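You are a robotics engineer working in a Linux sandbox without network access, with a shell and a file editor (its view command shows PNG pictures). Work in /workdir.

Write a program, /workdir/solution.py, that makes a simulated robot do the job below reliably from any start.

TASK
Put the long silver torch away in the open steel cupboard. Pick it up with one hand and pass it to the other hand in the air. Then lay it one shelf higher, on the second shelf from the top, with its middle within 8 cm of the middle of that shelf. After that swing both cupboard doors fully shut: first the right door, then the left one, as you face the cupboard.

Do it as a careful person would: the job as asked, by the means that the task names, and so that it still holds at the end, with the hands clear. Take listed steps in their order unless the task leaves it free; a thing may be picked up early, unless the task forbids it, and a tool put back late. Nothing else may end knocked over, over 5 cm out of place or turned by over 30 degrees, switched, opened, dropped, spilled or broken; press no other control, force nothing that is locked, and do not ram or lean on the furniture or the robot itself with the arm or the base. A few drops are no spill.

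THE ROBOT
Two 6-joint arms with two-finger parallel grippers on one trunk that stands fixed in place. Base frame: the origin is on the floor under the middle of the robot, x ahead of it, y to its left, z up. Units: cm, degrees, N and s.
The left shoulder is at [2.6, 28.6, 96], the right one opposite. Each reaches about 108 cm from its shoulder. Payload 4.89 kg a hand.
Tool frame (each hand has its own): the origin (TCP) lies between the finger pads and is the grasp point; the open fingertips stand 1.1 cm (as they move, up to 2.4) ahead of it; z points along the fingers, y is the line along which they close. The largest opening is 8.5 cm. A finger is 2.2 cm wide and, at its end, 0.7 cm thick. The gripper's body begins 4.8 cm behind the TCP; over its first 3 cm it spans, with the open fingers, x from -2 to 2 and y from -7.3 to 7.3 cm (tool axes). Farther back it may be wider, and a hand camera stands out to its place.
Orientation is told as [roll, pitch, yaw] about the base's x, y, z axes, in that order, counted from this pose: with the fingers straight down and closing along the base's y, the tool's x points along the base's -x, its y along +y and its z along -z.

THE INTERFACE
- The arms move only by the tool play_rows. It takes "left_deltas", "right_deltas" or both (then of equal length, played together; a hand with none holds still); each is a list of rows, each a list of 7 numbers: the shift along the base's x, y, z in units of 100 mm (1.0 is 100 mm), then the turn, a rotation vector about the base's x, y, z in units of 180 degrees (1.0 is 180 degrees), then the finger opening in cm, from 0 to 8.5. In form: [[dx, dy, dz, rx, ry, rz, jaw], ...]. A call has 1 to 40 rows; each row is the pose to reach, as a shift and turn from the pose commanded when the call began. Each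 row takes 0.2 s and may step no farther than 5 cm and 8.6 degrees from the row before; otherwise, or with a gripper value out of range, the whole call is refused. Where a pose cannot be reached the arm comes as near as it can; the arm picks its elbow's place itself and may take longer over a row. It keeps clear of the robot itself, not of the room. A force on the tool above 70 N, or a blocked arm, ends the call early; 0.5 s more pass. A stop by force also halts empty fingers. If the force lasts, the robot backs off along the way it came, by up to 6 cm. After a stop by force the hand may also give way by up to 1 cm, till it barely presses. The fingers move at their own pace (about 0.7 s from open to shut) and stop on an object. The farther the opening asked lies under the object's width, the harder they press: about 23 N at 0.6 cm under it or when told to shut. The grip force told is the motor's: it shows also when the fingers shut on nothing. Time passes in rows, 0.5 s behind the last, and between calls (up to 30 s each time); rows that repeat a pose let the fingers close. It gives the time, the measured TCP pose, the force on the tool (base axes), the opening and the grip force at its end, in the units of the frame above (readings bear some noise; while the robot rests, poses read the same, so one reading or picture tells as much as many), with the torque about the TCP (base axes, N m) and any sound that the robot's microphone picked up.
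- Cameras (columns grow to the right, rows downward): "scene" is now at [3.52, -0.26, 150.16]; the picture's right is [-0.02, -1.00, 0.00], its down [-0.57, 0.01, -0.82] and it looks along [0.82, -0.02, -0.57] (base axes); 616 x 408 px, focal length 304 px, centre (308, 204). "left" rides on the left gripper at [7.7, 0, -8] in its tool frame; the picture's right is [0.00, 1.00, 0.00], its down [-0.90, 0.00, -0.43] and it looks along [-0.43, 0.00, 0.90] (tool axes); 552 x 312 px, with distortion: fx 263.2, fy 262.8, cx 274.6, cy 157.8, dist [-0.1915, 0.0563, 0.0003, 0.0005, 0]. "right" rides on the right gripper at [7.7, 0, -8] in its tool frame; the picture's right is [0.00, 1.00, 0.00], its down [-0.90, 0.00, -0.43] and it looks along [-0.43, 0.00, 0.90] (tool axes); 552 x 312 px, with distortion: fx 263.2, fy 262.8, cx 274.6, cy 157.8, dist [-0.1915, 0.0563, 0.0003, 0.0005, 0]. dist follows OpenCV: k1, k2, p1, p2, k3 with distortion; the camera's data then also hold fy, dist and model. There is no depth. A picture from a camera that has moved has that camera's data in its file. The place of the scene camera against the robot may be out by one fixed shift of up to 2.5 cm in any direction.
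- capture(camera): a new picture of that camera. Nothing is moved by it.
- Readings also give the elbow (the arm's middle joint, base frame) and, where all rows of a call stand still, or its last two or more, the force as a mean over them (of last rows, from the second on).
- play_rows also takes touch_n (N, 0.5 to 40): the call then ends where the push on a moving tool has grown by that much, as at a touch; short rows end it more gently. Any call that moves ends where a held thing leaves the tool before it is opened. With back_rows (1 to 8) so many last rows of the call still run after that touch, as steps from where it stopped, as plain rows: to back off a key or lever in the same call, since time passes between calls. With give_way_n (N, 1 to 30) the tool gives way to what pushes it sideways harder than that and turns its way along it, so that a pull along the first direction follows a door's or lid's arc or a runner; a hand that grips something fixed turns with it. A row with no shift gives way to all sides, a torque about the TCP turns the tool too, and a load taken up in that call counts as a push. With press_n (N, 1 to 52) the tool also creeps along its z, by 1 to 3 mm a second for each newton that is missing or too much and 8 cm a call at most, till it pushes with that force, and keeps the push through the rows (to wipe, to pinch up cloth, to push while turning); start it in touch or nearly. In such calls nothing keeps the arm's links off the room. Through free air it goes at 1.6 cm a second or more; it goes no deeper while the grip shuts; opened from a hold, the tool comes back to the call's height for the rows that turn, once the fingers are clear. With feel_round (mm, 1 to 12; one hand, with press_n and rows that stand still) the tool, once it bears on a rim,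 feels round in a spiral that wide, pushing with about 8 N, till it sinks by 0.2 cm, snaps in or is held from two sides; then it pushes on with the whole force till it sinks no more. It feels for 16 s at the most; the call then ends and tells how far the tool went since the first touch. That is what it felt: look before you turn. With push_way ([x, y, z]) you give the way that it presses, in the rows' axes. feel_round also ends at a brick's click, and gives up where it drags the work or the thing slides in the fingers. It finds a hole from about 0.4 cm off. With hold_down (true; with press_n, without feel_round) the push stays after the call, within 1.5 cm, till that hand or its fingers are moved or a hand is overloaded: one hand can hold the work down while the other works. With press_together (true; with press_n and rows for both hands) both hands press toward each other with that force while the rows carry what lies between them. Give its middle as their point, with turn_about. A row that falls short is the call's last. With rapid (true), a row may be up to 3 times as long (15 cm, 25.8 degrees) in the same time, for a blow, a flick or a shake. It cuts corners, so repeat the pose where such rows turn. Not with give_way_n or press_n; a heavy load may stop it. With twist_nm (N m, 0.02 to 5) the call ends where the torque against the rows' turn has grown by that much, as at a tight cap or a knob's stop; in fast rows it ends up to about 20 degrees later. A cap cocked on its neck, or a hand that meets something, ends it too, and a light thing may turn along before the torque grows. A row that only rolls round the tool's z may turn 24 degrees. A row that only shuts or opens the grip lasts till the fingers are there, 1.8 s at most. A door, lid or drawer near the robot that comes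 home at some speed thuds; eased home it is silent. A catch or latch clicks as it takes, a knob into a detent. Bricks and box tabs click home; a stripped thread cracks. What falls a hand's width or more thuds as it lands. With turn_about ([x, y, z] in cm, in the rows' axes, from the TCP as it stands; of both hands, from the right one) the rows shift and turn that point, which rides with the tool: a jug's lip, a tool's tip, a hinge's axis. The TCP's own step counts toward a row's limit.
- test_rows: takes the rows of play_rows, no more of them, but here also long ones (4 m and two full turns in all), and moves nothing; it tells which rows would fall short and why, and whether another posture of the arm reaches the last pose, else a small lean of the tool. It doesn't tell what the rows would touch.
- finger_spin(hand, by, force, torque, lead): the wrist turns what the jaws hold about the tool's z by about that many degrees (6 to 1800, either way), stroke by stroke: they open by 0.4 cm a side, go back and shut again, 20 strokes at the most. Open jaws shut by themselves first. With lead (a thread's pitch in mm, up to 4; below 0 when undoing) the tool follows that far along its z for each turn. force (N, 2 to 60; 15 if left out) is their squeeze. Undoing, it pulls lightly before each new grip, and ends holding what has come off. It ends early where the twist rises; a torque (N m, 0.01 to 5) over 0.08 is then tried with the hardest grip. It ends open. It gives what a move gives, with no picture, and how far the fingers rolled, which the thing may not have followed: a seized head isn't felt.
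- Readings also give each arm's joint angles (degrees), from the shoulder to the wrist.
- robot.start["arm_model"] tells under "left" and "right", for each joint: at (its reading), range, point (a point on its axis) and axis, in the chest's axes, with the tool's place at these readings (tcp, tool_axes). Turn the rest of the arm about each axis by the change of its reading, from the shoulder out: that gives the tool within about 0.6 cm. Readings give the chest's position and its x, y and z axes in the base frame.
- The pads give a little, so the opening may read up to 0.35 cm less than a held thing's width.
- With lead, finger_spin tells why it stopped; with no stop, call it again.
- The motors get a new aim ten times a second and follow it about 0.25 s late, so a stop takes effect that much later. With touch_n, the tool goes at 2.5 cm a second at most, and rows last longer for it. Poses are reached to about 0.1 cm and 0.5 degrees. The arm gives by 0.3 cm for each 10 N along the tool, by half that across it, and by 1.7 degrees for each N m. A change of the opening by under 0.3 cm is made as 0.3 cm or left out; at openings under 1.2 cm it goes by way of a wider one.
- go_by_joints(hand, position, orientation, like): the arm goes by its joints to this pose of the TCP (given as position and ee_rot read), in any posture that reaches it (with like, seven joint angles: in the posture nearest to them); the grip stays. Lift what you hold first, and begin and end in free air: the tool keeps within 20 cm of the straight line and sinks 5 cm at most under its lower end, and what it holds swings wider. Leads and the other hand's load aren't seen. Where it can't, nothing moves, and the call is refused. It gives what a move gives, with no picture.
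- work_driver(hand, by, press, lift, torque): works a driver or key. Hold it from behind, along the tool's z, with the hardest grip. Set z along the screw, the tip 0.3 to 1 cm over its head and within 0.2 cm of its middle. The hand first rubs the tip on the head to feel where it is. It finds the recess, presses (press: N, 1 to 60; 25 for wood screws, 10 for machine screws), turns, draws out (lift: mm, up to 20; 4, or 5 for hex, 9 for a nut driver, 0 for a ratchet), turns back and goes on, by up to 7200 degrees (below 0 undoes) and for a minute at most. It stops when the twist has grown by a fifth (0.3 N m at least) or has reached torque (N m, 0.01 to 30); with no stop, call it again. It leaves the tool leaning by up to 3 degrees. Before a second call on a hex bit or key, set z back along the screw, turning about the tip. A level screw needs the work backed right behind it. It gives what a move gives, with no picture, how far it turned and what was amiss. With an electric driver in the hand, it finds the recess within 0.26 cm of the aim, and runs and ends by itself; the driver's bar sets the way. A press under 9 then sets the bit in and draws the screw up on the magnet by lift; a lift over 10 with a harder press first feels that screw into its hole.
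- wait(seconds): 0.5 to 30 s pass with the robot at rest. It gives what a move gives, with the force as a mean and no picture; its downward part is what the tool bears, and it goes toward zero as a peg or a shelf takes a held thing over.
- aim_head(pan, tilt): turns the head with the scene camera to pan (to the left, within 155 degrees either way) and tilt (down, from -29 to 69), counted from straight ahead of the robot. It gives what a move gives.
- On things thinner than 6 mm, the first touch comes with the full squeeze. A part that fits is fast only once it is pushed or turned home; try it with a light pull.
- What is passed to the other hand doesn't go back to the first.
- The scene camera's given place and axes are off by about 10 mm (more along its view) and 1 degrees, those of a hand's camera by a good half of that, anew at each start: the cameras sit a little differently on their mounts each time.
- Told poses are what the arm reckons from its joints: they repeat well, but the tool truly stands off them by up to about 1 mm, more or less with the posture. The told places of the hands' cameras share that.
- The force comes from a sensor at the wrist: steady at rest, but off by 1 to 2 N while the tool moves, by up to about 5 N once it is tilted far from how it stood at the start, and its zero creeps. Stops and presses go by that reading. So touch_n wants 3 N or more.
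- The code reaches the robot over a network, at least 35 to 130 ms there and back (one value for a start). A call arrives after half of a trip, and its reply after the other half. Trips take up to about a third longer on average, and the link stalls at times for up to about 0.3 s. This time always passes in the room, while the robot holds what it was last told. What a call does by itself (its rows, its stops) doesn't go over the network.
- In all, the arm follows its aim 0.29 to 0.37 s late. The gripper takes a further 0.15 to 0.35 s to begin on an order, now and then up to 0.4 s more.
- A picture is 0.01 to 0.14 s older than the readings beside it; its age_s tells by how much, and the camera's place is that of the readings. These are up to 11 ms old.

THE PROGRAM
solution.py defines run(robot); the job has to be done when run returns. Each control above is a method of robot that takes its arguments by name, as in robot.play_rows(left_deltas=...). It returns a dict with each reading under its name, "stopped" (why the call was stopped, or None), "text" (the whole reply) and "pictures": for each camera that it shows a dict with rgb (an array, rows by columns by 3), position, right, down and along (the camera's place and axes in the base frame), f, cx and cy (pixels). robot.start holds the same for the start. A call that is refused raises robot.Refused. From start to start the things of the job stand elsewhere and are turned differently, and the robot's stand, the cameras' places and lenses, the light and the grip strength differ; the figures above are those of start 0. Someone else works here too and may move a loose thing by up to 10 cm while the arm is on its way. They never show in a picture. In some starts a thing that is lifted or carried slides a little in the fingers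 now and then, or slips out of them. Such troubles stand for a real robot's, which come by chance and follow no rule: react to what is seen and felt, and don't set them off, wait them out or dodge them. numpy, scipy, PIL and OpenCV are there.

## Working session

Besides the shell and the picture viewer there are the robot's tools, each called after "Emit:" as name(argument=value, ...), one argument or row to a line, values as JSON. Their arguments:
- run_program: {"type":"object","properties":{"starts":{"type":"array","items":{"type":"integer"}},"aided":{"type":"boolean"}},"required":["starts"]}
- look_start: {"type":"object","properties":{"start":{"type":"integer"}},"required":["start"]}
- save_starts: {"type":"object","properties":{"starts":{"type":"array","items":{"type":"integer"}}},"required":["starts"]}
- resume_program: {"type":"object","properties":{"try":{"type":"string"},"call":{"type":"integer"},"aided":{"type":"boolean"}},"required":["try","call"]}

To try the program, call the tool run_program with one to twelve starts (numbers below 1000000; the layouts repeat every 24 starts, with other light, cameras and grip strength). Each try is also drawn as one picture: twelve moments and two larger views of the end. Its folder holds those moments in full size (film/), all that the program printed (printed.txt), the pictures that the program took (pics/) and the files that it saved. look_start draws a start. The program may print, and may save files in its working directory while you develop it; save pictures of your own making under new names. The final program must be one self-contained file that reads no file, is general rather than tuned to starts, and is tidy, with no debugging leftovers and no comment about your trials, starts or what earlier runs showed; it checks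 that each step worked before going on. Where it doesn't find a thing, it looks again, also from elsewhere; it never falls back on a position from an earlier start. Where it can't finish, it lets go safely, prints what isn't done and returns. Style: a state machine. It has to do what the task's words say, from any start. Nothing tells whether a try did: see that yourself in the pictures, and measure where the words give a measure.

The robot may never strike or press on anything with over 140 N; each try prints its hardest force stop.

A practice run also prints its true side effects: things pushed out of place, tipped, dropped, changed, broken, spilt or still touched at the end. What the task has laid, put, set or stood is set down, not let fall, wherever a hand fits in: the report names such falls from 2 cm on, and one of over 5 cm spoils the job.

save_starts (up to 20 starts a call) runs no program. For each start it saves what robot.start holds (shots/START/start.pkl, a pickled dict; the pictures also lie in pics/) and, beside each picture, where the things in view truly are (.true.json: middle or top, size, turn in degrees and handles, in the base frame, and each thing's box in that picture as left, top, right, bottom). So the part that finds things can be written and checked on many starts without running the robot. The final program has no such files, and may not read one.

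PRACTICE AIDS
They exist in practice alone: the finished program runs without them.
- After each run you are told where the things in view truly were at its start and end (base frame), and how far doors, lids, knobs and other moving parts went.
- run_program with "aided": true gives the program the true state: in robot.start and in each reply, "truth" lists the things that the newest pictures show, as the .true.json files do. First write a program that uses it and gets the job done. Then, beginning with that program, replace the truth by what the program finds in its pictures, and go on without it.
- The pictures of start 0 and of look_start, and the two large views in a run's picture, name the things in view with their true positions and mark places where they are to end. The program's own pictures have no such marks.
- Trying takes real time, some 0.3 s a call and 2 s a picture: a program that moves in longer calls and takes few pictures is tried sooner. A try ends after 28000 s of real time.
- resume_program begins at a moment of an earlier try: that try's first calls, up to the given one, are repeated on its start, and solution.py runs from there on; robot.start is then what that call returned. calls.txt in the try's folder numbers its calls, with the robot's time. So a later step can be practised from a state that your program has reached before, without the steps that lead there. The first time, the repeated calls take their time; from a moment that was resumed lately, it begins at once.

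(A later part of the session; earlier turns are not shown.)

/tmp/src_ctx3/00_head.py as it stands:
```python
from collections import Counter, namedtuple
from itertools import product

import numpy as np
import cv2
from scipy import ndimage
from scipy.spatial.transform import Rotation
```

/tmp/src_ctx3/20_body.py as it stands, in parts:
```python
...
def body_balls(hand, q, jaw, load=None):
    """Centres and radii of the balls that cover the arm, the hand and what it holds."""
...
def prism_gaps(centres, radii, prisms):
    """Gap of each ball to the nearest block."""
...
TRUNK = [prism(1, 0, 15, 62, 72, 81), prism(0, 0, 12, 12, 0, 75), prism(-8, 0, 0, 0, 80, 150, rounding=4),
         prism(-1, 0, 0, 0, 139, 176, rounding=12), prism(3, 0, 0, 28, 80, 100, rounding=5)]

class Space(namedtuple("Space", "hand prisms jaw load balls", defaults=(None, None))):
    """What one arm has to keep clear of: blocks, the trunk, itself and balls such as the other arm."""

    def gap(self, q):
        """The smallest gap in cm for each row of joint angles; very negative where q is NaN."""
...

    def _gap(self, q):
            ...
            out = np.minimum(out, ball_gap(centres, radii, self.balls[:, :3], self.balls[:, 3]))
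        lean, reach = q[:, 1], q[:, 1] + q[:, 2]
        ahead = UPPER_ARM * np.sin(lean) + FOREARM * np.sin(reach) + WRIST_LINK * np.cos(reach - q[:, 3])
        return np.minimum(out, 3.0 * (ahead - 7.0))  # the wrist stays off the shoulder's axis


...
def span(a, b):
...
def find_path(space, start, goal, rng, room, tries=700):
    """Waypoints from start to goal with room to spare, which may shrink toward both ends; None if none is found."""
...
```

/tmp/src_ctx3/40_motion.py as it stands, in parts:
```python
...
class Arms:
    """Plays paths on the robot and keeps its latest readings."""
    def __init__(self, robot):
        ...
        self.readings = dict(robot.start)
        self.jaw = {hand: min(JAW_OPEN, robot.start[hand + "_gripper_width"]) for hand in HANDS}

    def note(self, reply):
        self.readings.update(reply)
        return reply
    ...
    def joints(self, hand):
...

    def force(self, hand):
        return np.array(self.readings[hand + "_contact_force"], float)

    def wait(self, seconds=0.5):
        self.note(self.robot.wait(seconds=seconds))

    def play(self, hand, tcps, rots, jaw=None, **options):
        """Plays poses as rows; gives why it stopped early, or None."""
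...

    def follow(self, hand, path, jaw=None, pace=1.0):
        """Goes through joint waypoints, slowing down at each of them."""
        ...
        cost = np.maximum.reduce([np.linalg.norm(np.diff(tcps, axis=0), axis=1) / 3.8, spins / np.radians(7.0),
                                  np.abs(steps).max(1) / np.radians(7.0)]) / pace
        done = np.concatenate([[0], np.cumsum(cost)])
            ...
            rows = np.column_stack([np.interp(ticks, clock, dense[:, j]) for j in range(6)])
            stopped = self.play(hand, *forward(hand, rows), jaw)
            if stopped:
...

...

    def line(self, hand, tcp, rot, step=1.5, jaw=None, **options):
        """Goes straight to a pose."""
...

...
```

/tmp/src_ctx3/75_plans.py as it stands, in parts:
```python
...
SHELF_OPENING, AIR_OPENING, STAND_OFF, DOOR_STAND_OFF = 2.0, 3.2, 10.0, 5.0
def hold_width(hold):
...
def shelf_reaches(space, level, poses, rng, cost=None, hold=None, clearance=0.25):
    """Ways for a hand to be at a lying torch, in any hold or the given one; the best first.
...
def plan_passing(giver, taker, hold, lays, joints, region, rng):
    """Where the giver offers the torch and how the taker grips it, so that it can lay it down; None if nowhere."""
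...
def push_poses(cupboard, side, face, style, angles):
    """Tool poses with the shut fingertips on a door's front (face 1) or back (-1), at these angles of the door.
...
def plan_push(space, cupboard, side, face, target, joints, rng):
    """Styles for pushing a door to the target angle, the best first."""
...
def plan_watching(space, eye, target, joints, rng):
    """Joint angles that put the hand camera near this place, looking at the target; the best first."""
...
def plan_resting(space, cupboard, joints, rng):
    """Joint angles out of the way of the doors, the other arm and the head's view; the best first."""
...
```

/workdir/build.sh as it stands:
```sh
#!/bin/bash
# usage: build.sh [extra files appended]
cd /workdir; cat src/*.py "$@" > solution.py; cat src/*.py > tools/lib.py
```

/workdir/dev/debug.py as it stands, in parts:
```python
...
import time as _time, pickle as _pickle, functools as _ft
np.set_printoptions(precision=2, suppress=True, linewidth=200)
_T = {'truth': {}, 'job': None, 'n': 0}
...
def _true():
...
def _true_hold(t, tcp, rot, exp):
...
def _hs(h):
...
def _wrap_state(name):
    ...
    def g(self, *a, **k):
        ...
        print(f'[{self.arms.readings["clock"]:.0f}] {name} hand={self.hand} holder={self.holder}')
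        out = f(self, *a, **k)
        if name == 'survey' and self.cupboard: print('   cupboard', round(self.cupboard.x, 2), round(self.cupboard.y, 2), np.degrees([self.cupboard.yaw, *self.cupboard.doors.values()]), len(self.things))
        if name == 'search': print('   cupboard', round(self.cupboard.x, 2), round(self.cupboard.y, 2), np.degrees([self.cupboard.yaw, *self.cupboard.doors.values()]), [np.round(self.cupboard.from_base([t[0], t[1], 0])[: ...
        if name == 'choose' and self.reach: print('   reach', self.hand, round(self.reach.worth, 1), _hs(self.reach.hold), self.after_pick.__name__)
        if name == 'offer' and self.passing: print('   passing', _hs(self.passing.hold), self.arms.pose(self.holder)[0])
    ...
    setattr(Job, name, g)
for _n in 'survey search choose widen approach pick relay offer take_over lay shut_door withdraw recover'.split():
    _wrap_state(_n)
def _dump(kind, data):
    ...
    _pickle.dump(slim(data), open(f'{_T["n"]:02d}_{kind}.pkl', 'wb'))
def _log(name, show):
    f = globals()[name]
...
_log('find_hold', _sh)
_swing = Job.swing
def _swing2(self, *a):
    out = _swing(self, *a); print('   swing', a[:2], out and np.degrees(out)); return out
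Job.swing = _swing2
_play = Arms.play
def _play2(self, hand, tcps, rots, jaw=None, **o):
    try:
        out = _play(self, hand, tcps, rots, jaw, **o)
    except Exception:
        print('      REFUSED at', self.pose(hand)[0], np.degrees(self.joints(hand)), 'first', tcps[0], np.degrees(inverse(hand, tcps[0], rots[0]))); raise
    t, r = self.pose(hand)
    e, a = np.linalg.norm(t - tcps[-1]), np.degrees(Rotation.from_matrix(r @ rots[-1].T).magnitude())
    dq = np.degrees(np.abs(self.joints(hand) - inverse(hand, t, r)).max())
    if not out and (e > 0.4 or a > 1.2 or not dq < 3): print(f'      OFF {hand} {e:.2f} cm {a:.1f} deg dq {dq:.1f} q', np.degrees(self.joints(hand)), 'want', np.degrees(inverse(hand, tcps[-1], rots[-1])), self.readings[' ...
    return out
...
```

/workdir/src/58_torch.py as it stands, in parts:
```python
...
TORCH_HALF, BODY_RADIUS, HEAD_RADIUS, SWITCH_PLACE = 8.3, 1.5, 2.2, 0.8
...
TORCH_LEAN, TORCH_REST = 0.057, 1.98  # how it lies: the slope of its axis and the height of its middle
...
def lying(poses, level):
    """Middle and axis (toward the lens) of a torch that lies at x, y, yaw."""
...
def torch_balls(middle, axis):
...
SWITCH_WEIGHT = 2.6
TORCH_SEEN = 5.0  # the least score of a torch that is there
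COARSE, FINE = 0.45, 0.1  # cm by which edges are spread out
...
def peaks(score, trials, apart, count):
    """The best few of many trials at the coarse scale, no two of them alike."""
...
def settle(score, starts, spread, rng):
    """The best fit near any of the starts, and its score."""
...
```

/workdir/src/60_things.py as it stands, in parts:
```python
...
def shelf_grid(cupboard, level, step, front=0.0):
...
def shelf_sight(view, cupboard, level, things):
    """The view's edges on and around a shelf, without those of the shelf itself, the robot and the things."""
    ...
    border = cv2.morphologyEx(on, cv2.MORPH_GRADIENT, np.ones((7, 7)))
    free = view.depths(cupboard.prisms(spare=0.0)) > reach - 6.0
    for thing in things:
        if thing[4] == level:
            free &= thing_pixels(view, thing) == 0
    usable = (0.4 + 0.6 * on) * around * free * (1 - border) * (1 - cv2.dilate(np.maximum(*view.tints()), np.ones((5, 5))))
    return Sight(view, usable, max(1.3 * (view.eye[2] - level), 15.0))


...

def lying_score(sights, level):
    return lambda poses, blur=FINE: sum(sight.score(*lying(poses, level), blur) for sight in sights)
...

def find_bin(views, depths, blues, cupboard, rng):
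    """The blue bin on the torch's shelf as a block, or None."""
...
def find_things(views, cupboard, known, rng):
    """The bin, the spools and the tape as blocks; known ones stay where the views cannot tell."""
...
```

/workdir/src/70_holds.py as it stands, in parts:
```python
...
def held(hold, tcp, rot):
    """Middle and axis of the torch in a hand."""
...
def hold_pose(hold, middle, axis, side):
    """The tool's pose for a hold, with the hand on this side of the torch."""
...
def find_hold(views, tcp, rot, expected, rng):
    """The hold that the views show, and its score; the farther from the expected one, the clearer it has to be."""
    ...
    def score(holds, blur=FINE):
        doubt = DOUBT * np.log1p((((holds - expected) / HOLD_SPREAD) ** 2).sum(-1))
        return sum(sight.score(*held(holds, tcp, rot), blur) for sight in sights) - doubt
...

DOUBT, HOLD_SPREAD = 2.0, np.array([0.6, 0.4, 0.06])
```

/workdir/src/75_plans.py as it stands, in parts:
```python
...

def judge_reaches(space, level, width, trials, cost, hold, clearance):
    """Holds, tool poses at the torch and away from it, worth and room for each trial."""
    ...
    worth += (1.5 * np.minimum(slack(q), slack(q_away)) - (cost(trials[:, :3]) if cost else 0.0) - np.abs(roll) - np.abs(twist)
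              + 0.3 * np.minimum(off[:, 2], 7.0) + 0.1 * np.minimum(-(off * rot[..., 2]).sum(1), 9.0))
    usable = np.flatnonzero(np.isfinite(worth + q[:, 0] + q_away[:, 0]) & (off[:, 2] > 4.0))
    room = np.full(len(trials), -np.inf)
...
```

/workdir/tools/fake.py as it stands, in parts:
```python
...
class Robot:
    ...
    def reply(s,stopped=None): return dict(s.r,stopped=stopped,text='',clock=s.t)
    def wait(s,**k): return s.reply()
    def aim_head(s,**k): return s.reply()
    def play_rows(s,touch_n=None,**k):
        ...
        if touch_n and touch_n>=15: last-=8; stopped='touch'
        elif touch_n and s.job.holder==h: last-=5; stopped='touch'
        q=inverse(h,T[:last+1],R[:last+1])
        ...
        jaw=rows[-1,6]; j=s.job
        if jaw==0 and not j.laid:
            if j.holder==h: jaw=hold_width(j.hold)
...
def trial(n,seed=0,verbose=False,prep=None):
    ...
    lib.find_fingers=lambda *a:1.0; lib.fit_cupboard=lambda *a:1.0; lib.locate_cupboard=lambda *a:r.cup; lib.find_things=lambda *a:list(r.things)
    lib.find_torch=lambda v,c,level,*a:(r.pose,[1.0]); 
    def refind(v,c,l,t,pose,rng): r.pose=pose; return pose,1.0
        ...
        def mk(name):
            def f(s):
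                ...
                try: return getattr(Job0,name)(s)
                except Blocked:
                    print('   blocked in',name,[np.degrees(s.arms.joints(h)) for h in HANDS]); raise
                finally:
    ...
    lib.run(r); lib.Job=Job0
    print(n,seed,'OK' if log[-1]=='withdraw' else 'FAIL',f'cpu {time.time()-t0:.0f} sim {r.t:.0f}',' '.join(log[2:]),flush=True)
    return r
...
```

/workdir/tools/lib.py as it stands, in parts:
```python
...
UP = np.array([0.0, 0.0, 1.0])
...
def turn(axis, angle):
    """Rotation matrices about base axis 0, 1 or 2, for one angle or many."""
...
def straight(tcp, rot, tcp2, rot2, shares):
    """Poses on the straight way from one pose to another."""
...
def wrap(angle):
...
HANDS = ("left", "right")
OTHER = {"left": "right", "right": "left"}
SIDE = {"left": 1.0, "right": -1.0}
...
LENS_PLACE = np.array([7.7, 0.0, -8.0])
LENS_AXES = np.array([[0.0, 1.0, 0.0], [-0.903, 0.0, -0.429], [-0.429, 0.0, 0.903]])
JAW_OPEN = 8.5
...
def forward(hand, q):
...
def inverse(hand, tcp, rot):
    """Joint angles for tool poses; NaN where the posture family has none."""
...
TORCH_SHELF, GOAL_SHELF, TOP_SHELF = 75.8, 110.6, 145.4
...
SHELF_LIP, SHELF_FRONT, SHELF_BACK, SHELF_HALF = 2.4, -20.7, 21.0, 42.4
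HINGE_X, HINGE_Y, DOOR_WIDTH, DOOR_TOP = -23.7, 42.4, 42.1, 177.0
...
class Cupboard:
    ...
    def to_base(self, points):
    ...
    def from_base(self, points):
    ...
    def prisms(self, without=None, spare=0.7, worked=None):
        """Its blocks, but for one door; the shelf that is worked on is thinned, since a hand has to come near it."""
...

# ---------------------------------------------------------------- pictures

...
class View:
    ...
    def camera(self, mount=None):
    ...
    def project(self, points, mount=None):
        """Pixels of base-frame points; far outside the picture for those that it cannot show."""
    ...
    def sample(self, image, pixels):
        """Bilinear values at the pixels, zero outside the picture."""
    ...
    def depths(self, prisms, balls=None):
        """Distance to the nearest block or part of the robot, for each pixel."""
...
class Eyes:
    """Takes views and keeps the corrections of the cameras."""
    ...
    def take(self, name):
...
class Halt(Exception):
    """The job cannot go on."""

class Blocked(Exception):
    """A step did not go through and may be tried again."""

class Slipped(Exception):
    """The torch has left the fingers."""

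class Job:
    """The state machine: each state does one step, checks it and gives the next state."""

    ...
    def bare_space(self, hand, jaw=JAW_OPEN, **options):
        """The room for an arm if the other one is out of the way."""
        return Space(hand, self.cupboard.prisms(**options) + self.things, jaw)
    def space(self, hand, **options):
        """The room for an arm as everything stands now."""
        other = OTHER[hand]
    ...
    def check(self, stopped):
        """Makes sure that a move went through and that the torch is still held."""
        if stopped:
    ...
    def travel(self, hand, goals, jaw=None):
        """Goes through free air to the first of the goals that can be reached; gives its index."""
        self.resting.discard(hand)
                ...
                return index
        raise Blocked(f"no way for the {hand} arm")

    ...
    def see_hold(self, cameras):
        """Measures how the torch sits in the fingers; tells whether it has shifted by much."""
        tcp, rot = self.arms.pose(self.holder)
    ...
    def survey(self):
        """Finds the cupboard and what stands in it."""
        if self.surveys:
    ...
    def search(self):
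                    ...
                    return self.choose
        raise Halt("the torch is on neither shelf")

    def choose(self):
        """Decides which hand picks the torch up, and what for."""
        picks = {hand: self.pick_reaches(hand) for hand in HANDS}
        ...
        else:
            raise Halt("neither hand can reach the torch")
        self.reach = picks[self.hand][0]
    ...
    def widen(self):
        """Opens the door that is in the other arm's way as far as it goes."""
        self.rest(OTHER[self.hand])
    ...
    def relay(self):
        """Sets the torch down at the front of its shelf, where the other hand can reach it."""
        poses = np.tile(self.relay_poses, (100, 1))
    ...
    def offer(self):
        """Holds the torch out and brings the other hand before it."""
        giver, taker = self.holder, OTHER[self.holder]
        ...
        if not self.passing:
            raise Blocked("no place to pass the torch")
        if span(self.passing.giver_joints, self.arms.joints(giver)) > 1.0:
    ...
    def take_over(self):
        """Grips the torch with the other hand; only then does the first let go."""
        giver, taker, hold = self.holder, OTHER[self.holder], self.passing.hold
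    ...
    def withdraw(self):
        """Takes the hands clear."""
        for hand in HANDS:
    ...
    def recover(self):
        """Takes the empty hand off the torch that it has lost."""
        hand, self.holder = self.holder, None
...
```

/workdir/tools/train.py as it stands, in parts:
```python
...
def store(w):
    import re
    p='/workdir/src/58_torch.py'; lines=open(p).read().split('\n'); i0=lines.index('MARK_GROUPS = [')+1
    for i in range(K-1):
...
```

```bash
cd /workdir && python - <<'EOF'
import pickle,collections
out,_=pickle.load(open('runs/013_start24/tests.pkl','rb'))
c=collections.Counter(t[:60] for _,_,t in out); print(c.most_common(2)); print([t for _,_,t in out if 'short' in t][0][:500])
def sub(p,*pairs):
    s=open(p).read()
    for a,b in pairs:
        assert a in s,(p,a); s=s.replace(a,b)
    open(p,'w').write(s)
sub('src/00_head.py',('from collections import','import re\nfrom collections import'))
sub('src/20_body.py',('"hand prisms jaw load balls", defaults=(None, None)','"hand prisms jaw shunned load balls", defaults=((), None, None)'),
 ('''"""What one arm has to keep clear of: blocks, the trunk, itself and balls such as the other arm."""''',
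  '''"""What one arm has to keep clear of: blocks, the trunk, itself, refused postures and balls such as the other arm."""'''),
 ('''        lean, reach = q[:, 1], q[:, 1] + q[:, 2]
''','''        for posture in self.shunned:
            out = np.minimum(out, span(q, posture) - 8.0)
        lean, reach = q[:, 1], q[:, 1] + q[:, 2]
'''))
s=open('src/40_motion.py').read()
a=s.index('    def play(self'); b=s.index('    def follow(')
s=s[:a]+'''    def play(self, hand, tcps, rots, **options):
        """Plays poses as rows if the arm can reach them all; gives why it stopped early, or None."""
        for first in range(0, len(tcps), 40):
            places, turns = tcps[first:first + 40], rots[first:first + 40]
            tcp, rot = self.pose(hand)
            spins = Rotation.from_matrix(turns @ rot.T).as_rotvec() / np.pi
            rows = np.column_stack([(places - tcp) / 10.0, spins, np.full(len(places), self.jaw[hand])])
            deltas = {hand + "_deltas": rows.round(5).tolist()}
            short = re.search(r"fall short: row (\\d+)", self.robot.test_rows(**deltas)["text"])
            if short:
                posture = inverse(hand, places, turns)[int(short.group(1)) - 1]
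                self.shunned[hand] += [posture] if np.isfinite(posture).all() else []
                return "out of reach"
            stopped = self.note(self.robot.play_rows(**deltas, **options))["stopped"]
            if stopped:
                return stopped
            if np.linalg.norm(self.pose(hand)[0] - places[-1]) > 1.5:
                return "fell short"
        return None

'''+s[b:]
s=s.replace('def follow(self, hand, path, jaw=None, pace=1.0):','def follow(self, hand, path):').replace(']) / pace','])').replace('*forward(hand, rows), jaw)','*forward(hand, rows))')
s=s.replace('''for hand in HANDS}

    def note''','''for hand in HANDS}
        self.shunned = {hand: [] for hand in HANDS}

    def note''')
s=s.replace('''    def force(self, hand):
        return np.array(self.readings[hand + "_contact_force"], float)

''','')
a=s.index('    def line(')
s=s[:a]+'''    def line(self, hand, tcp, rot, step=1.0, **options):
        """Goes straight to a pose."""
        here, now = self.pose(hand)
        count = int(max(np.linalg.norm(tcp - here) / step, Rotation.from_matrix(rot @ now.T).magnitude() / 0.07)) + 1
        return self.play(hand, *straight(here, now, tcp, rot, np.linspace(0, 1, count + 1)[1:]), **options)

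    def grip(self, hand, jaw):
        """Sets the opening and waits for the fingers."""
        self.jaw[hand] = jaw
        self.note(self.robot.play_rows(**{hand + "_deltas": [[0.0] * 6 + [float(jaw)]] * 4}))
'''
open('src/40_motion.py','w').write(s)

s=open('src/60_things.py').read()
s=s.replace('''    free = view.depths(cupboard.prisms(spare=0.0)) > reach - 6.0
''','''    free = (view.depths(cupboard.prisms(spare=0.0), []) > reach - 6.0) & (view.depths([]) > reach)
''').replace('''    usable = (0.4 + 0.6 * on)''','''    free = cv2.erode(free.astype(np.uint8), np.ones((5, 5)))
    usable = (0.4 + 0.6 * on)''')
a=s.index('def lying_score('); b=s.index('def find_bin(')
s=s[:a]+'''def alike(poses, pose):
    """From 0 to 1: how well poses of a lying torch agree with this one."""
    off = poses - pose
    return np.exp(-0.5 * ((off[..., :2] ** 2).sum(-1) / 1.2 ** 2 + (wrap(off[..., 2]) / 0.12) ** 2))


def find_torch(sights, cupboard, level, rng, expected=None):
    """The likeliest x, y and yaw of the torch on a shelf, and its score; in doubt, near the expected ones."""
    def score(poses, blur=FINE):
        trust = 0.0 if expected is None else TORCH_SEEN * alike(poses, expected)
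        return trust + sum(sight.score(*lying(poses, level), blur) for sight in sights)

    grid = shelf_grid(cupboard, level + TORCH_REST, 0.9, -1.0)
    contrast = sum(sight.view.sample(sight.contrast * sight.usable, sight.view.project(grid)) for sight in sights)
    poses = np.array([(x, y, yaw) for x, y, _ in grid[np.argsort(-contrast)[:600]] for yaw in np.radians(np.arange(0, 360, 9))])
    starts = peaks(score, poses, [2.0, 2.0, 0.4], 8)
    starts += [starts[0] + [0.0, 0.0, np.pi]] + ([] if expected is None else [expected])
    return settle(score, starts, [0.7, 0.7, 0.08], rng)


'''+s[b:]
open('src/60_things.py','w').write(s)
sub('src/70_holds.py',('''

DOUBT, HOLD_SPREAD = 2.0, np.array([0.6, 0.4, 0.06])
''',''),('DOUBT * np.log1p((((holds - expected) / HOLD_SPREAD) ** 2).sum(-1))','2.5 * np.log1p((((holds - expected) / [0.6, 0.4, 0.06]) ** 2).sum(-1))'))
sub('src/58_torch.py',('TORCH_SEEN = 5.0','TORCH_SEEN = 4.5'))
sub('src/75_plans.py',('''def judge_reaches(''','''def in_sight(middle, axis, tcp, rot):
    """From 0 to 1: how much of the torch lies in the field of the hand's camera."""
    points = (middle - tcp)[:, None] + np.linspace(-TORCH_HALF, TORCH_HALF, 7)[:, None] * axis[:, None]
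    local = (points @ rot - LENS_PLACE) @ LENS_AXES.T
    return np.all(np.abs(local[..., :2]) < [1.0, 0.58] * local[..., 2:], -1).mean(1)


def judge_reaches('''),
('''              + 0.3 * np.minimum(off[:, 2], 7.0) + 0.1 * np.minimum(-(off * rot[..., 2]).sum(1), 9.0))''',
'''              + 0.3 * np.minimum(off[:, 2], 7.0) + 0.1 * np.minimum(-(off * rot[..., 2]).sum(1), 9.0)
              + 2.0 * in_sight(middle, axis, *away))'''))
EOF
cat > src/90_task.py <<'EOF'

# ---------------------------------------------------------------- the job

GOAL_AIM, GOAL_TOLERANCE = 5.5, 7.0  # cm from the shelf's middle: as planned, and as measured afterwards
WIDEST_DOOR, SHUT_DOOR = np.radians(105.0), np.radians(1.5)
MOST_VISITS = 12


class Halt(Exception):
    """The job cannot go on."""


class Blocked(Exception):
    """A step did not go through and may be tried again."""


class Slipped(Exception):
    """The torch has left the fingers."""


class Job:
    """The state machine: each state does one step, checks it and gives the next state."""

    def __init__(self, robot):
        self.arms = Arms(robot)
        self.eyes = Eyes(self.arms)
        self.rng = np.random.default_rng(0)
        self.cupboard, self.things, self.surveys = None, [], []
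        self.level, self.pose, self.sights = TORCH_SHELF, None, []  # where the torch lies, and what shows it
        self.holder, self.hold = None, None  # or which hand has it, and how
        self.hand, self.reach, self.errand = None, None, None  # the working hand, its way to the shelf, its task
        self.passing, self.relay_poses = None, None
        self.taker, self.laid, self.stowed, self.open_doors = None, False, False, ["right", "left"]
        self.resting = set()

    def undone(self):
        steps = [(self.taker, "passing the torch to the other hand"),
                 (self.stowed, "laying it in the middle of the second shelf from the top")]
        steps += [(side not in self.open_doors, f"shutting the {side} door") for side in ("right", "left")]
        steps += [(len(self.resting) == len(HANDS), "taking the hands clear")]
        return [step for done, step in steps if not done]

    # ------------------------------------------------------------ moving

    def load(self, hand):
        return torch_balls(*held(self.hold, np.zeros(3), np.eye(3))) if hand == self.holder else None

    def bare_space(self, hand, jaw=JAW_OPEN, **options):
        """The room for an arm if the other one is out of the way."""
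        return Space(hand, self.cupboard.prisms(**options) + self.things, jaw, self.arms.shunned[hand])

    def space(self, hand, **options):
        """The room for an arm as everything stands now."""
        other = OTHER[hand]
        balls = np.column_stack(body_balls(other, self.arms.joints(other), self.arms.width(other), self.load(other)))
        if self.pose is not None:
            balls = np.vstack([balls, torch_balls(*lying(self.pose, self.level))])
        jaw = min(self.arms.width(hand), JAW_OPEN)
        return self.bare_space(hand, jaw, **options)._replace(load=self.load(hand), balls=balls)

    def check(self, stopped=None):
        """Makes sure that a move went through and that the torch is still held."""
        if stopped:
            self.arms.wait(1.0)
        if self.holder and not 2 * BODY_RADIUS - 0.7 < self.arms.width(self.holder) < 2 * HEAD_RADIUS + 0.5:
            raise Slipped
        if stopped:
            raise Blocked(stopped)

    def travel(self, hand, goals, jaw=None):
        """Goes through free air to the first of the goals that can be reached; gives its index."""
        self.resting.discard(hand)
        if jaw is not None and jaw < self.arms.jaw[hand]:
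            self.arms.grip(hand, jaw)
        space = self.space(hand)
        for room, index in product((3.0, 2.0, 1.3), range(len(goals))):
            path = find_path(space, self.arms.joints(hand), goals[index], self.rng, room)
            if path:
                self.check(self.arms.follow(hand, path))
                if jaw is not None and jaw > self.arms.jaw[hand]:
                    self.arms.grip(hand, jaw)
                return index
        raise Blocked(f"no way for the {hand} arm")

    def rest(self, hand):
        if hand not in self.resting:
            self.travel(hand, plan_resting(self.space(hand), self.cupboard, self.arms.joints(hand), self.rng))
            self.resting.add(hand)

    def on_reach(self, share):
        """The tool's pose on the way from the lying torch (0) to the pose away from it (1)."""
        tcps, rots = straight(*self.reach.at, *self.reach.away, np.array([share]))
        return tcps[0], rots[0]

    def set_down(self, reaches, level):
        """Lowers the torch until the shelf bears it and lets go; False if it had first shifted in the fingers."""
        hand, reaches = self.holder, reaches[:32:8]
        self.level = level
        self.reach = reaches[self.travel(hand, [inverse(hand, *reach.away) for reach in reaches])]
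        if self.see_hold([hand]):
            return False
        tcp, rot = self.reach.at
        self.check(self.arms.line(hand, *self.on_reach(2.5 / (self.reach.away[0] - tcp)[2])))
        touch = self.arms.line(hand, tcp, rot, 0.3, touch_n=6.0) or self.arms.line(hand, tcp - 2.5 * UP, rot, 0.2, touch_n=6.0)
        self.check()
        if not touch or self.arms.pose(hand)[0][2] > tcp[2] + 1.8:
            self.check(self.arms.line(hand, *self.reach.away))
            return False
        self.arms.grip(hand, hold_width(self.hold) + SHELF_OPENING)
        self.holder, self.pose, self.sights = None, self.reach.pose, []
        self.check(self.arms.line(hand, *self.reach.away))
        return True

    def swing(self, hand, side, target):
        """Pushes a door until it meets its stop; tells whether that was felt."""
        start = self.cupboard.doors[side]
        face = 1.0 if target < start else -1.0
        space = self.space(hand, without=side)._replace(jaw=0.0)
        styles = plan_push(space, self.cupboard, side, face, target, self.arms.joints(hand), self.rng)[:48:12]
        firsts = [push_poses(self.cupboard, side, face, style, [start]) for style in styles]
        goals = [inverse(hand, tcps[0] + DOOR_STAND_OFF * outs[0], rots[0]) for tcps, rots, outs, _ in firsts]
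        style = styles[self.travel(hand, goals, 0.0)]

        def poses(angles):
            return push_poses(self.cupboard, side, face, style, angles)[:3]

        tcps, rots, outs = poses([start])
        self.check(self.arms.line(hand, tcps[0] + 1.5 * outs[0], rots[0], 1.5))
        first, near, beyond = start + face * 1.5 / style[0], target + face * np.radians(4.0), target - face * np.radians(3.0)
        stopped, felt = None, None
        if face * (first - near) > 0:
            shares = np.linspace(0.0, 1.0, int(abs(near - first) / np.radians(1.6)) + 8)[1:]
            eased = 0.3 * shares + 0.35 - 0.35 * np.cos(np.pi * shares)
            stopped, first = self.arms.play(hand, *poses(first + (near - first) * eased)[:2]), near
        if not stopped:
            felt = self.arms.play(hand, *poses(np.linspace(first, beyond, 20)[1:])[:2], touch_n=20.0)
        angles = np.linspace(start, beyond, 400)
        tcps, _, outs = poses(angles)
        tcp, rot = self.arms.pose(hand)
        nearest = np.linalg.norm(tcps - tcp, axis=1).argmin()
        self.cupboard.doors[side] = np.clip(angles[nearest], 1e-3, WIDEST_DOOR - 1e-3)
        self.check(self.arms.line(hand, tcp + DOOR_STAND_OFF * outs[nearest], rot, 0.8))
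        return bool(felt)

    # ------------------------------------------------------------ looking

    def watch(self, hand, level, across):
        """Takes a view of a shelf with a hand camera and brings the things up to date; None if it cannot get there."""
        eye = self.cupboard.to_base([SHELF_FRONT - 14.0, across, level + 28.0])
        target = self.cupboard.to_base([-6.0, across / 2, level])
        goals = plan_watching(self.space(hand)._replace(jaw=JAW_OPEN), eye, target, self.arms.joints(hand), self.rng)
        if not goals:
            return None
        self.travel(hand, goals, JAW_OPEN)
        view = self.eyes.take(hand)
        if sum(old.name == hand for old in self.surveys) < 2:
            self.surveys.append(view)
            find_fingers([old for old in self.surveys if old.name == hand], self.rng)
            fit_cupboard(self.cupboard, self.surveys, self.eyes.mounts, (5, 4, 3, 3, 2.5, 2.5))
        self.things = find_things([view], self.cupboard, self.things, self.rng)
        return view

    def see_torch(self):
        """Looks at the lying torch with the working hand; gives its score, or None if it is not where it was."""
        sight = shelf_sight(self.eyes.take(self.hand), self.cupboard, self.level, self.things)
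        pose, score = find_torch([sight], self.cupboard, self.level, self.rng, self.pose)
        if alike(pose, self.pose) > 0.3 and score > 0:
            self.sights.append(sight)
            return score - TORCH_SEEN * alike(pose, self.pose)
        if score > TORCH_SEEN:
            self.pose = pose
        return None

    def see_hold(self, cameras):
        """Measures how the torch sits in the fingers; tells whether it has shifted by much."""
        tcp, rot = self.arms.pose(self.holder)
        views = [self.eyes.take(name) for name in cameras] + [self.eyes.glance(tcp)]
        self.check()
        old, (self.hold, _) = self.hold, find_hold(views, tcp, rot, self.hold, self.rng)
        return np.any(np.abs(self.hold - old) > [0.8, 0.8, 0.1])

    # ------------------------------------------------------------ planning

    def off_goal(self, poses):
        return np.hypot(poses[..., 0] - self.cupboard.x, poses[..., 1] - self.cupboard.y)

    def pick_reaches(self, hand):
        space = self.bare_space(hand, worked=self.level)
        return shelf_reaches(space, self.level, np.tile(self.pose, (20000, 1)), self.rng)

    def goal_reaches(self, hand, hold=None):
        def cost(poses):
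            return np.where(self.off_goal(poses) < GOAL_AIM, 0.12 * self.off_goal(poses) ** 2, np.inf)

        spots = self.rng.normal([self.cupboard.x, self.cupboard.y], 2.5, (30000, 2))
        poses = np.column_stack([spots, self.rng.uniform(-np.pi, np.pi, len(spots))])
        return shelf_reaches(self.bare_space(hand, worked=GOAL_SHELF), GOAL_SHELF, poses, self.rng, cost, hold, -0.3)

    def front_reaches(self, hand, level, hold=None):
        """Ways for a hand to be at a torch that lies on any free place at the front of a shelf."""
        def cost(poses):
            middle, axis = lying(poses, level)
            feet = np.stack([middle - TORCH_HALF * axis, middle + 3.9 * axis])
            inside = self.cupboard.from_base(feet)[..., 0].min(0) - SHELF_FRONT
            points = middle[:, None] + np.linspace(-7.0, 7.0, 8)[:, None] * axis[:, None]
            free = prism_gaps(points, HEAD_RADIUS, self.things + TRUNK[:1]).min(1)
            return np.where((inside > 1.0) & (free > 0.8), 2.0 - np.minimum(free, 2.0), np.inf)

        spots = self.cupboard.to_base(self.rng.uniform([SHELF_FRONT + 2, -35, 0], [SHELF_FRONT + 14, 35, 0], (150000, 3)))
        poses = np.column_stack([spots[:, :2], self.rng.uniform(-np.pi, np.pi, len(spots))])
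        return shelf_reaches(self.bare_space(hand, worked=level), level, poses[np.isfinite(cost(poses))], self.rng, cost, hold)

    def taking_pose(self, back=0.0):
        tcp, rot = hold_pose(self.passing.hold, *held(self.hold, *self.arms.pose(self.holder)), self.passing.side)
        return tcp - back * rot[:, 2], rot

    # ------------------------------------------------------------ the states

    def survey(self):
        """Finds the cupboard and what stands in it."""
        if self.surveys:
            self.surveys.append(self.eyes.glance(np.array([100.0, self.rng.uniform(-40.0, 40.0), 80.0])))
        else:
            self.surveys = [self.eyes.view(name, self.arms.robot.start["pictures"][name]) for name in ("scene",) + HANDS]
            for view in self.surveys[1:]:
                find_fingers([view], self.rng)
        self.cupboard = locate_cupboard(self.surveys, self.eyes.mounts)
        if self.cupboard is None:
            return self.survey
        self.things = find_things(self.surveys, self.cupboard, [], self.rng)
        self.hand = "left" if self.cupboard.y > 0 else "right"
        for hand in HANDS:
            self.rest(hand)
        self.surveys.append(self.eyes.glance(self.cupboard.to_base([SHELF_FRONT, 0.0, 95.0])))
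        self.things = find_things(self.surveys[-1:], self.cupboard, self.things, self.rng)
        return self.search

    def search(self):
        """Looks for the torch from in front of its shelf, from other places and on the other shelf if need be."""
        levels = self.level, TORCH_SHELF + GOAL_SHELF - self.level
        for hand, level in product((self.hand, OTHER[self.hand]), levels):
            self.rest(OTHER[hand])
            sights = []
            for across in (0.0, 18.0 * SIDE[hand], -18.0 * SIDE[hand]):
                view = self.watch(hand, level, across)
                if view:
                    sights.append(shelf_sight(view, self.cupboard, level, self.things))
                    pose, score = find_torch(sights, self.cupboard, level, self.rng)
                    if score > TORCH_SEEN:
                        self.pose, self.level, self.sights = pose, level, sights
                        return self.measure
        raise Halt("the torch is on neither shelf")

    def measure(self):
        """Tells whether the torch has been laid where it belongs."""
        self.stowed = self.laid and self.level == GOAL_SHELF and self.off_goal(self.pose) < GOAL_TOLERANCE
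        return self.shut_door if self.stowed else self.choose

    def choose(self):
        """Decides which hand picks the torch up, and what for."""
        picks = {hand: self.pick_reaches(hand) for hand in HANDS}
        lays = {hand: self.goal_reaches(hand) for hand in HANDS}
        pairs = [(picks[h][0].worth + lays[OTHER[h]][0].worth, h) for h in HANDS if picks[h] and lays[OTHER[h]]]
        movers = [hand for hand in HANDS if picks[hand]]
        if self.taker in movers:
            self.hand, self.errand = self.taker, self.lay
        elif pairs:
            self.hand, self.errand = max(pairs)[1], self.offer
        elif movers:
            self.hand, self.errand = movers[0], self.relay
            if self.cupboard.doors[OTHER[self.hand]] < WIDEST_DOOR - np.radians(2.0):
                return self.widen
            self.relay_poses = [reach.pose for reach in self.front_reaches(OTHER[self.hand], TORCH_SHELF)]
            if not self.relay_poses:
                raise Blocked(f"the {OTHER[self.hand]} hand cannot reach the shelf")
        else:
            raise Blocked("neither hand can reach the torch")
        self.reach = picks[self.hand][0]
        return self.approach

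    def widen(self):
        """Opens the door that is in the other arm's way as far as it goes."""
        self.rest(OTHER[self.hand])
        self.swing(self.hand, OTHER[self.hand], WIDEST_DOOR)
        return self.choose

    def approach(self):
        """Goes over the torch, sees whether it still lies as it did, and aims anew."""
        hand, old = self.hand, self.pose
        self.rest(OTHER[hand])
        self.travel(hand, [inverse(hand, *self.reach.away)], hold_width(self.reach.hold) + SHELF_OPENING)
        if self.see_torch() is None:
            return self.search
        self.pose, _ = find_torch(self.sights, self.cupboard, self.level, self.rng, old)
        spin = turn(2, self.pose[2] - old[2])
        at, away = ((np.r_[self.pose[:2], 0] + spin @ (tcp - np.r_[old[:2], 0]), spin @ rot)
                    for tcp, rot in (self.reach.at, self.reach.away))
        self.reach = self.reach._replace(pose=self.pose, at=at, away=away)
        space = self.bare_space(hand, self.arms.jaw[hand], worked=self.level)
        room = space.gap(inverse(hand, *straight(*at, *away, np.linspace(0, 1, 7)))).min()
        return self.pick if room > 0.5 and alike(self.pose, old) > 0.3 else self.choose

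    def pick(self):
        """Goes down with an eye on the torch, grips it and lifts it."""
        hand, reach, width = self.hand, self.reach, hold_width(self.reach.hold)
        self.check(self.arms.line(hand, *reach.away))
        for share in (0.55, 0.0):
            tcp, rot = self.on_reach(share)
            self.arms.line(hand, tcp, rot, 0.5, touch_n=8.0)
            if np.linalg.norm(self.arms.pose(hand)[0] - tcp) > 0.6 or self.see_torch() is None:
                break
        else:
            self.arms.grip(hand, 0.0)
            if abs(self.arms.width(hand) - width) < 0.5:
                self.holder, self.hold, self.pose, self.laid = hand, reach.hold, None, False
                self.check(self.arms.line(hand, *reach.away))
                return self.errand
            self.arms.grip(hand, width + SHELF_OPENING)
        self.check(self.arms.line(hand, *reach.away))
        return self.search

    def relay(self):
        """Sets the torch down at the front of its shelf, where the other hand can reach it."""
        space, poses = self.bare_space(self.holder, worked=TORCH_SHELF), np.tile(self.relay_poses, (100, 1))
        reaches = shelf_reaches(space, TORCH_SHELF, poses, self.rng, hold=self.hold)
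        if not reaches:
            return self.park
        return self.review if self.set_down(reaches, TORCH_SHELF) else self.relay

    def offer(self):
        """Holds the torch out and brings the other hand before it."""
        giver, taker = self.holder, OTHER[self.holder]
        lays = self.goal_reaches(taker)
        sides = sorted([0.0, self.cupboard.y])
        region = [35.0, sides[0] - 20.0, 88.0], [self.cupboard.x + HINGE_X, sides[1] + 20.0, 130.0]
        self.passing = lays and plan_passing(
            self.bare_space(giver, hold_width(self.hold) + AIR_OPENING)._replace(load=self.load(giver)),
            self.bare_space(taker, 2 * HEAD_RADIUS + AIR_OPENING), self.hold, lays,
            {hand: self.arms.joints(hand) for hand in HANDS}, region, self.rng)
        if not self.passing:
            raise Blocked("no place to pass the torch")
        if span(self.passing.giver_joints, self.arms.joints(giver)) > 1.0:
            self.rest(taker)
            self.travel(giver, [self.passing.giver_joints])
        self.travel(taker, [inverse(taker, *self.taking_pose(STAND_OFF))], hold_width(self.passing.hold) + AIR_OPENING)
        return self.offer if self.see_hold(HANDS) else self.take_over

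    def take_over(self):
        """Grips the torch with the other hand; only then does the first let go."""
        giver, taker, hold = self.holder, OTHER[self.holder], self.passing.hold
        self.check(self.arms.line(taker, *self.taking_pose(STAND_OFF)))
        stopped = self.arms.line(taker, *self.taking_pose(), 0.5, touch_n=8.0)
        if not stopped:
            self.arms.grip(taker, 0.0)
        if stopped or abs(self.arms.width(taker) - hold_width(hold)) > 0.5:
            self.arms.grip(taker, hold_width(hold) + AIR_OPENING)
            self.check(self.arms.line(taker, *self.taking_pose(STAND_OFF)))
            self.see_hold(HANDS)
            return self.offer
        self.arms.grip(giver, hold_width(self.hold) + AIR_OPENING)
        self.holder, self.hold, self.hand, self.taker, self.errand = taker, hold, taker, taker, self.lay
        tcp, rot = self.arms.pose(giver)
        self.check(self.arms.line(giver, tcp - STAND_OFF * rot[:, 2], rot))
        self.see_hold(HANDS)
        return self.lay

    def lay(self):
        """Lays the torch in the middle of the second shelf from the top."""
        self.rest(OTHER[self.holder])
        reaches = self.goal_reaches(self.holder, self.hold) or self.goal_reaches(self.holder, self.hold)
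        if not reaches:
            return self.park
        self.laid = self.set_down(reaches, GOAL_SHELF)
        return self.review if self.laid else self.lay

    def park(self):
        """Sets the torch down wherever there is room, so that it can be gripped anew."""
        self.rest(OTHER[self.holder])
        for level in (GOAL_SHELF, TORCH_SHELF) if self.taker else (TORCH_SHELF,):
            reaches = self.front_reaches(self.holder, level, self.hold)
            if reaches:
                return self.review if self.set_down(reaches, level) else self.errand
        raise Blocked("no place to set the torch down")

    def review(self):
        """Looks at the torch that has just been set down."""
        score = self.see_torch()
        if score is None or score < TORCH_SEEN:
            return self.search
        self.pose, _ = find_torch(self.sights, self.cupboard, self.level, self.rng, self.pose)
        return self.measure

    def shut_door(self):
        """Pushes the next door shut with the hand on its side, until its stop is felt."""
        side = self.open_doors[0]
        self.rest(OTHER[side])
        if self.swing(side, side, 0.0) and self.cupboard.doors[side] < SHUT_DOOR:
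            self.open_doors.pop(0)
        return self.resume

    def withdraw(self):
        """Takes the hands clear."""
        for hand in HANDS:
            self.rest(hand)

    def recover(self):
        """Takes the empty hand off the torch that it has lost."""
        hand, self.holder = self.holder, None
        tcp, rot = self.arms.pose(hand)
        middle, axis = held(self.hold, tcp, rot)
        self.level = GOAL_SHELF if middle[2] > GOAL_SHELF else TORCH_SHELF
        self.pose = np.array([*middle[:2], np.arctan2(axis[1], axis[0])])
        if min(np.linalg.norm(self.on_reach(share)[0] - tcp) for share in np.linspace(0, 1, 9)) < 2.0:
            self.check(self.arms.line(hand, *self.reach.away))
        return self.search

    def resume(self):
        """Goes on from how things stand."""
        if self.holder:
            return self.errand
        if self.stowed:
            return self.shut_door if self.open_doors else self.withdraw
        return self.search if self.cupboard else self.survey

    def give_up(self):
        """Sets down what is held, and takes the hands clear."""
        if self.holder:
            self.errand = self.give_up
            self.park()
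            return self.give_up
        return self.withdraw if self.cupboard else None

    def drive(self, state, after_trouble):
        """Runs states until there is no next one; gives why it halted, or None."""
        visits, trouble = Counter(), "it leads nowhere"
        while state:
            visits[state.__name__] += 1
            if visits[state.__name__] > MOST_VISITS:
                return f"the step '{state.__name__}' keeps coming back: {trouble}"
            try:
                state = state()
            except Slipped:
                state, trouble = self.recover, "the torch slipped"
            except (Blocked, self.arms.robot.Refused) as why:
                state, trouble = after_trouble, why
            except Halt as why:
                return str(why)
        return None


def run(robot):
    job = Job(robot)
    why = job.drive(job.survey, job.resume)
    if why:
        job.drive(job.give_up, job.give_up)
        print(f"Stopped, as {why}. Not done: {'; '.join(job.undone())}.")
EOF
./build.sh
```

```text
[('every row is in reach', 226), ('right hand would fall short: row 37, 38, 39, 40 (row 37: the', 17)]
left hand would fall short: row 38, 39, 40 (row 38: the arm would meet the robot's body; short by 1.4 cm and 3.0 degrees; no clear posture reaches the last pose from here; it does with the tool turned by [10.0, -1.0, 11.0] degrees about the base axes)
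```

```bash
cd /workdir && python - <<'EOF'
def sub(p,*pairs):
    s=open(p).read()
    for a,b in pairs:
        assert a in s,(p,a); s=s.replace(a,b)
    open(p,'w').write(s)
sub('src/90_task.py',
('        self.resting = set()\n','        self.resting, self.halted = set(), None\n'),
('''            self.check(self.arms.line(hand, *self.reach.away))
        return self.search

    def resume''','''            self.check(self.arms.line(hand, *self.reach.away))
        return self.resume

    def resume'''),
('''        if self.holder:
            return self.errand
        if self.stowed''','''        if self.halted:
            return self.give_up
        if self.holder:
            return self.errand
        if self.stowed'''),
('            self.errand = self.give_up\n',''),
('def drive(self, state, after_trouble):','def drive(self, state):'),('after_trouble, why','self.resume, why'),
('''    why = job.drive(job.survey, job.resume)
    if why:
        job.drive(job.give_up, job.give_up)
        print(f"Stopped, as {why}.''','''    job.halted = job.drive(job.survey)
    if job.halted:
        job.drive(job.give_up)
        print(f"Stopped, as {job.halted}.'''),
('''        lays = self.goal_reaches(taker)
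        sides = sorted([0.0, self.cupboard.y])
        region = [35.0, sides[0] - 20.0, 88.0], [self.cupboard.x + HINGE_X, sides[1] + 20.0, 130.0]
        self.passing = lays and plan_passing(
            self.bare_space(giver, hold_width(self.hold) + AIR_OPENING)._replace(load=self.load(giver)),
            self.bare_space(taker, 2 * HEAD_RADIUS + AIR_OPENING), self.hold, lays,
            {hand: self.arms.joints(hand) for hand in HANDS}, region, self.rng)
        if not self.passing:
            raise Blocked("no place to pass the torch")
''','''        self.passing = self.find_passing(giver, taker)
        if not self.passing:
            return self.park
'''),
('''    def taking_pose(''','''    def find_passing(self, giver, taker):
        sides = sorted([0.0, self.cupboard.y])
        region = [35.0, sides[0] - 20.0, 88.0], [self.cupboard.x + HINGE_X, sides[1] + 20.0, 130.0]
        giving = self.bare_space(giver, hold_width(self.hold) + AIR_OPENING)._replace(load=self.load(giver))
        taking = self.bare_space(taker, 2 * HEAD_RADIUS + AIR_OPENING)
        joints = {hand: self.arms.joints(hand) for hand in HANDS}
        for _ in range(4):
            lays = self.goal_reaches(taker)
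            passing = lays and plan_passing(giving, taking, self.hold, lays, joints, region, self.rng)
            if passing:
                return passing
        return None

    def taking_pose('''))

s=open('dev/debug.py').read()
s=s.replace("np.set_printoptions(","import builtins as _b\ndef print(*a, **k):\n    with open('log.txt', 'a') as f: _b.print(*a, **k, file=f)\n    if str(a[0]).startswith('Stopped'): _b.print(*a)\nnp.set_printoptions(",1)
s=s.replace("        out = f(self, *a, **k)\n        if name == 'survey'","        try: out = f(self, *a, **k)\n        except (Blocked, Slipped, self.arms.robot.Refused) as e:\n            print('   TROUBLE', type(e).__name__, str(e)[:150]); raise\n        if name == 'survey'")
s=s.replace("self.after_pick.__name__","self.errand.__name__").replace("lay shut_door withdraw recover'","lay park review shut_door withdraw recover give_up'")
a=s.index("def _log("); b=s.index("_swing = Job.swing")
s=s[:a]+'''_shelf_sight = shelf_sight
def shelf_sight(*a):
    s = _shelf_sight(*a); s.args = a; s.true = _true(); s.new = True; return s
_find_torch = find_torch
def find_torch(sights, cupboard, level, rng, expected=None):
    out = _find_torch(sights, cupboard, level, rng, expected); s = sights[-1]
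    if s.new: s.new = False; _dump('find_torch', (([s.args[0]], *s.args[1:]), (out, expected), s.true))
    print(f'   find_torch#{_T["n"]} n{len(sights)}', out[0][:2], np.degrees(wrap(out[0][2])).round(1), 'score', round(float(out[1]), 1), '' if expected is None else f'alike {alike(out[0], expected):.2f}', '| true', s.true and s.true[:3])
    return out
_find_hold = find_hold
def find_hold(*a):
    out = _find_hold(*a); true = _true(); th = None
    if true: th = _true_hold(true, a[1], a[2], np.array(a[3], float)); true = true + (th[0], th[2])
    _dump('find_hold', (a, out, true))
    print(f'   find_hold#{_T["n"]}', _hs(a[3]), '->', _hs(out[0]), 'score', round(float(out[1]), 1), th and f'| true {_hs(th[0])} {th[1]:.1f}')
    return out
_grip = Arms.grip
def _grip2(self, hand, jaw):
    _grip(self, hand, jaw)
    if jaw == 0 and self.width(hand) > 1: print('      grip', hand, self.width(hand), [self.readings[h + '_contact_force'] for h in HANDS])
Arms.grip = _grip2
'''+s[b:]
s=s.replace("a[:2], out and np.degrees(out))","a[:2], out, np.degrees(self.cupboard.doors[a[1]]).round(2))")
s=s.replace("def _play2(self, hand, tcps, rots, jaw=None, **o):","def _play2(self, hand, tcps, rots, **o):").replace("rots, jaw, **o)","rots, **o)")
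s=s.replace("    t, r = self.pose(hand)\n","    t, r = self.pose(hand)\n    if out in ('out of reach', 'fell short'): print('      SHORT', out, hand, np.degrees(self.shunned[hand][-1:]))\n")
open('dev/debug.py','w').write(s)

s=open('tools/fake.py').read()
s=s.replace("    def wait(s","    def test_rows(s,**k): return {'text':''}\n    def wait(s")
s=s.replace("elif touch_n and s.job.holder==h: last-=5; stopped='touch'","elif touch_n and s.job.holder==h: stopped='touch'")
s=s.replace("if jaw==0 and not j.laid:","if jaw==0 and not j.stowed:")
a=s.index("    lib.find_torch="); b=s.index("    log=[]")
s=s[:a]+'''    lib.shelf_sight=lambda *a:1; lib.find_hold=lambda v,t,ro,e,rng:(np.array(e),1.0)
    def ft(sights,c,level,rng,expected=None):
        if expected is not None: r.pose=expected
        return r.pose,20.0
    lib.find_torch=ft
'''+s[b:]
s=s.replace("lay shut_door withdraw recover'","lay park shut_door withdraw recover give_up'").replace("except Blocked:\n                    print('   blocked in',name,","except Blocked as e:\n                    print('   blocked in',name,e,").replace("log[-1]=='withdraw'","'give_up' not in log")
s=s.replace("' '.join(log[2:])","' '.join(x for x in log[2:] if x not in('approach','take_over','withdraw','shut_door'))")
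open('tools/fake.py','w').write(s)
EOF
./build.sh dev/debug.py; cd tools; export OMP_NUM_THREADS=1 OPENBLAS_NUM_THREADS=1; (python fake.py 1 0 1 2 3 4 5 6 7 8 9 10 11 > /tmp/f1.txt 2>&1 &  python fake.py 1 12 13 14 15 16 17 18 19 20 21 22 23 > /tmp/f2.txt 2>&1; wait); cat /tmp/f1.txt /tmp/f2.txt | cut -c1-200
```

```text
0 1 OK cpu 19 sim 186 choose pick:l offer lay:r
1 1 OK cpu 22 sim 166 choose pick:r offer lay:l
2 1 OK cpu 21 sim 173 choose pick:r offer lay:l
3 1 OK cpu 24 sim 184 choose pick:r offer lay:l
4 1 OK cpu 49 sim 246 choose widen choose pick:l relay choose pick:r offer lay:l
5 1 OK cpu 18 sim 175 choose pick:l offer lay:r
6 1 OK cpu 26 sim 206 choose pick:r offer lay:l
7 1 OK cpu 42 sim 180 choose pick:r offer lay:l
8 1 OK cpu 19 sim 184 choose pick:l offer lay:r
9 1 OK cpu 23 sim 186 choose pick:r offer lay:l
10 1 OK cpu 20 sim 190 choose pick:r offer lay:l
11 1 OK cpu 19 sim 165 choose pick:r offer lay:l
12 1 OK cpu 22 sim 172 choose pick:r offer lay:l
13 1 OK cpu 22 sim 207 choose pick:l offer lay:r
14 1 OK cpu 20 sim 190 choose pick:r offer lay:l
15 1 OK cpu 19 sim 184 choose pick:r offer lay:l
16 1 OK cpu 22 sim 201 choose pick:l offer lay:r
17 1 OK cpu 21 sim 181 choose pick:r offer lay:l
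18 1 OK cpu 21 sim 192 choose pick:l offer lay:r
19 1 OK cpu 19 sim 160 choose pick:l offer lay:r
20 1 OK cpu 43 sim 256 choose widen choose pick:l relay choose pick:r offer lay:l
21 1 OK cpu 20 sim 196 choose pick:l offer lay:r
22 1 OK cpu 34 sim 231 choose widen choose pick:l relay choose pick:r offer lay:l
23 1 OK cpu 21 sim 178 choose pick:r offer lay:l
```

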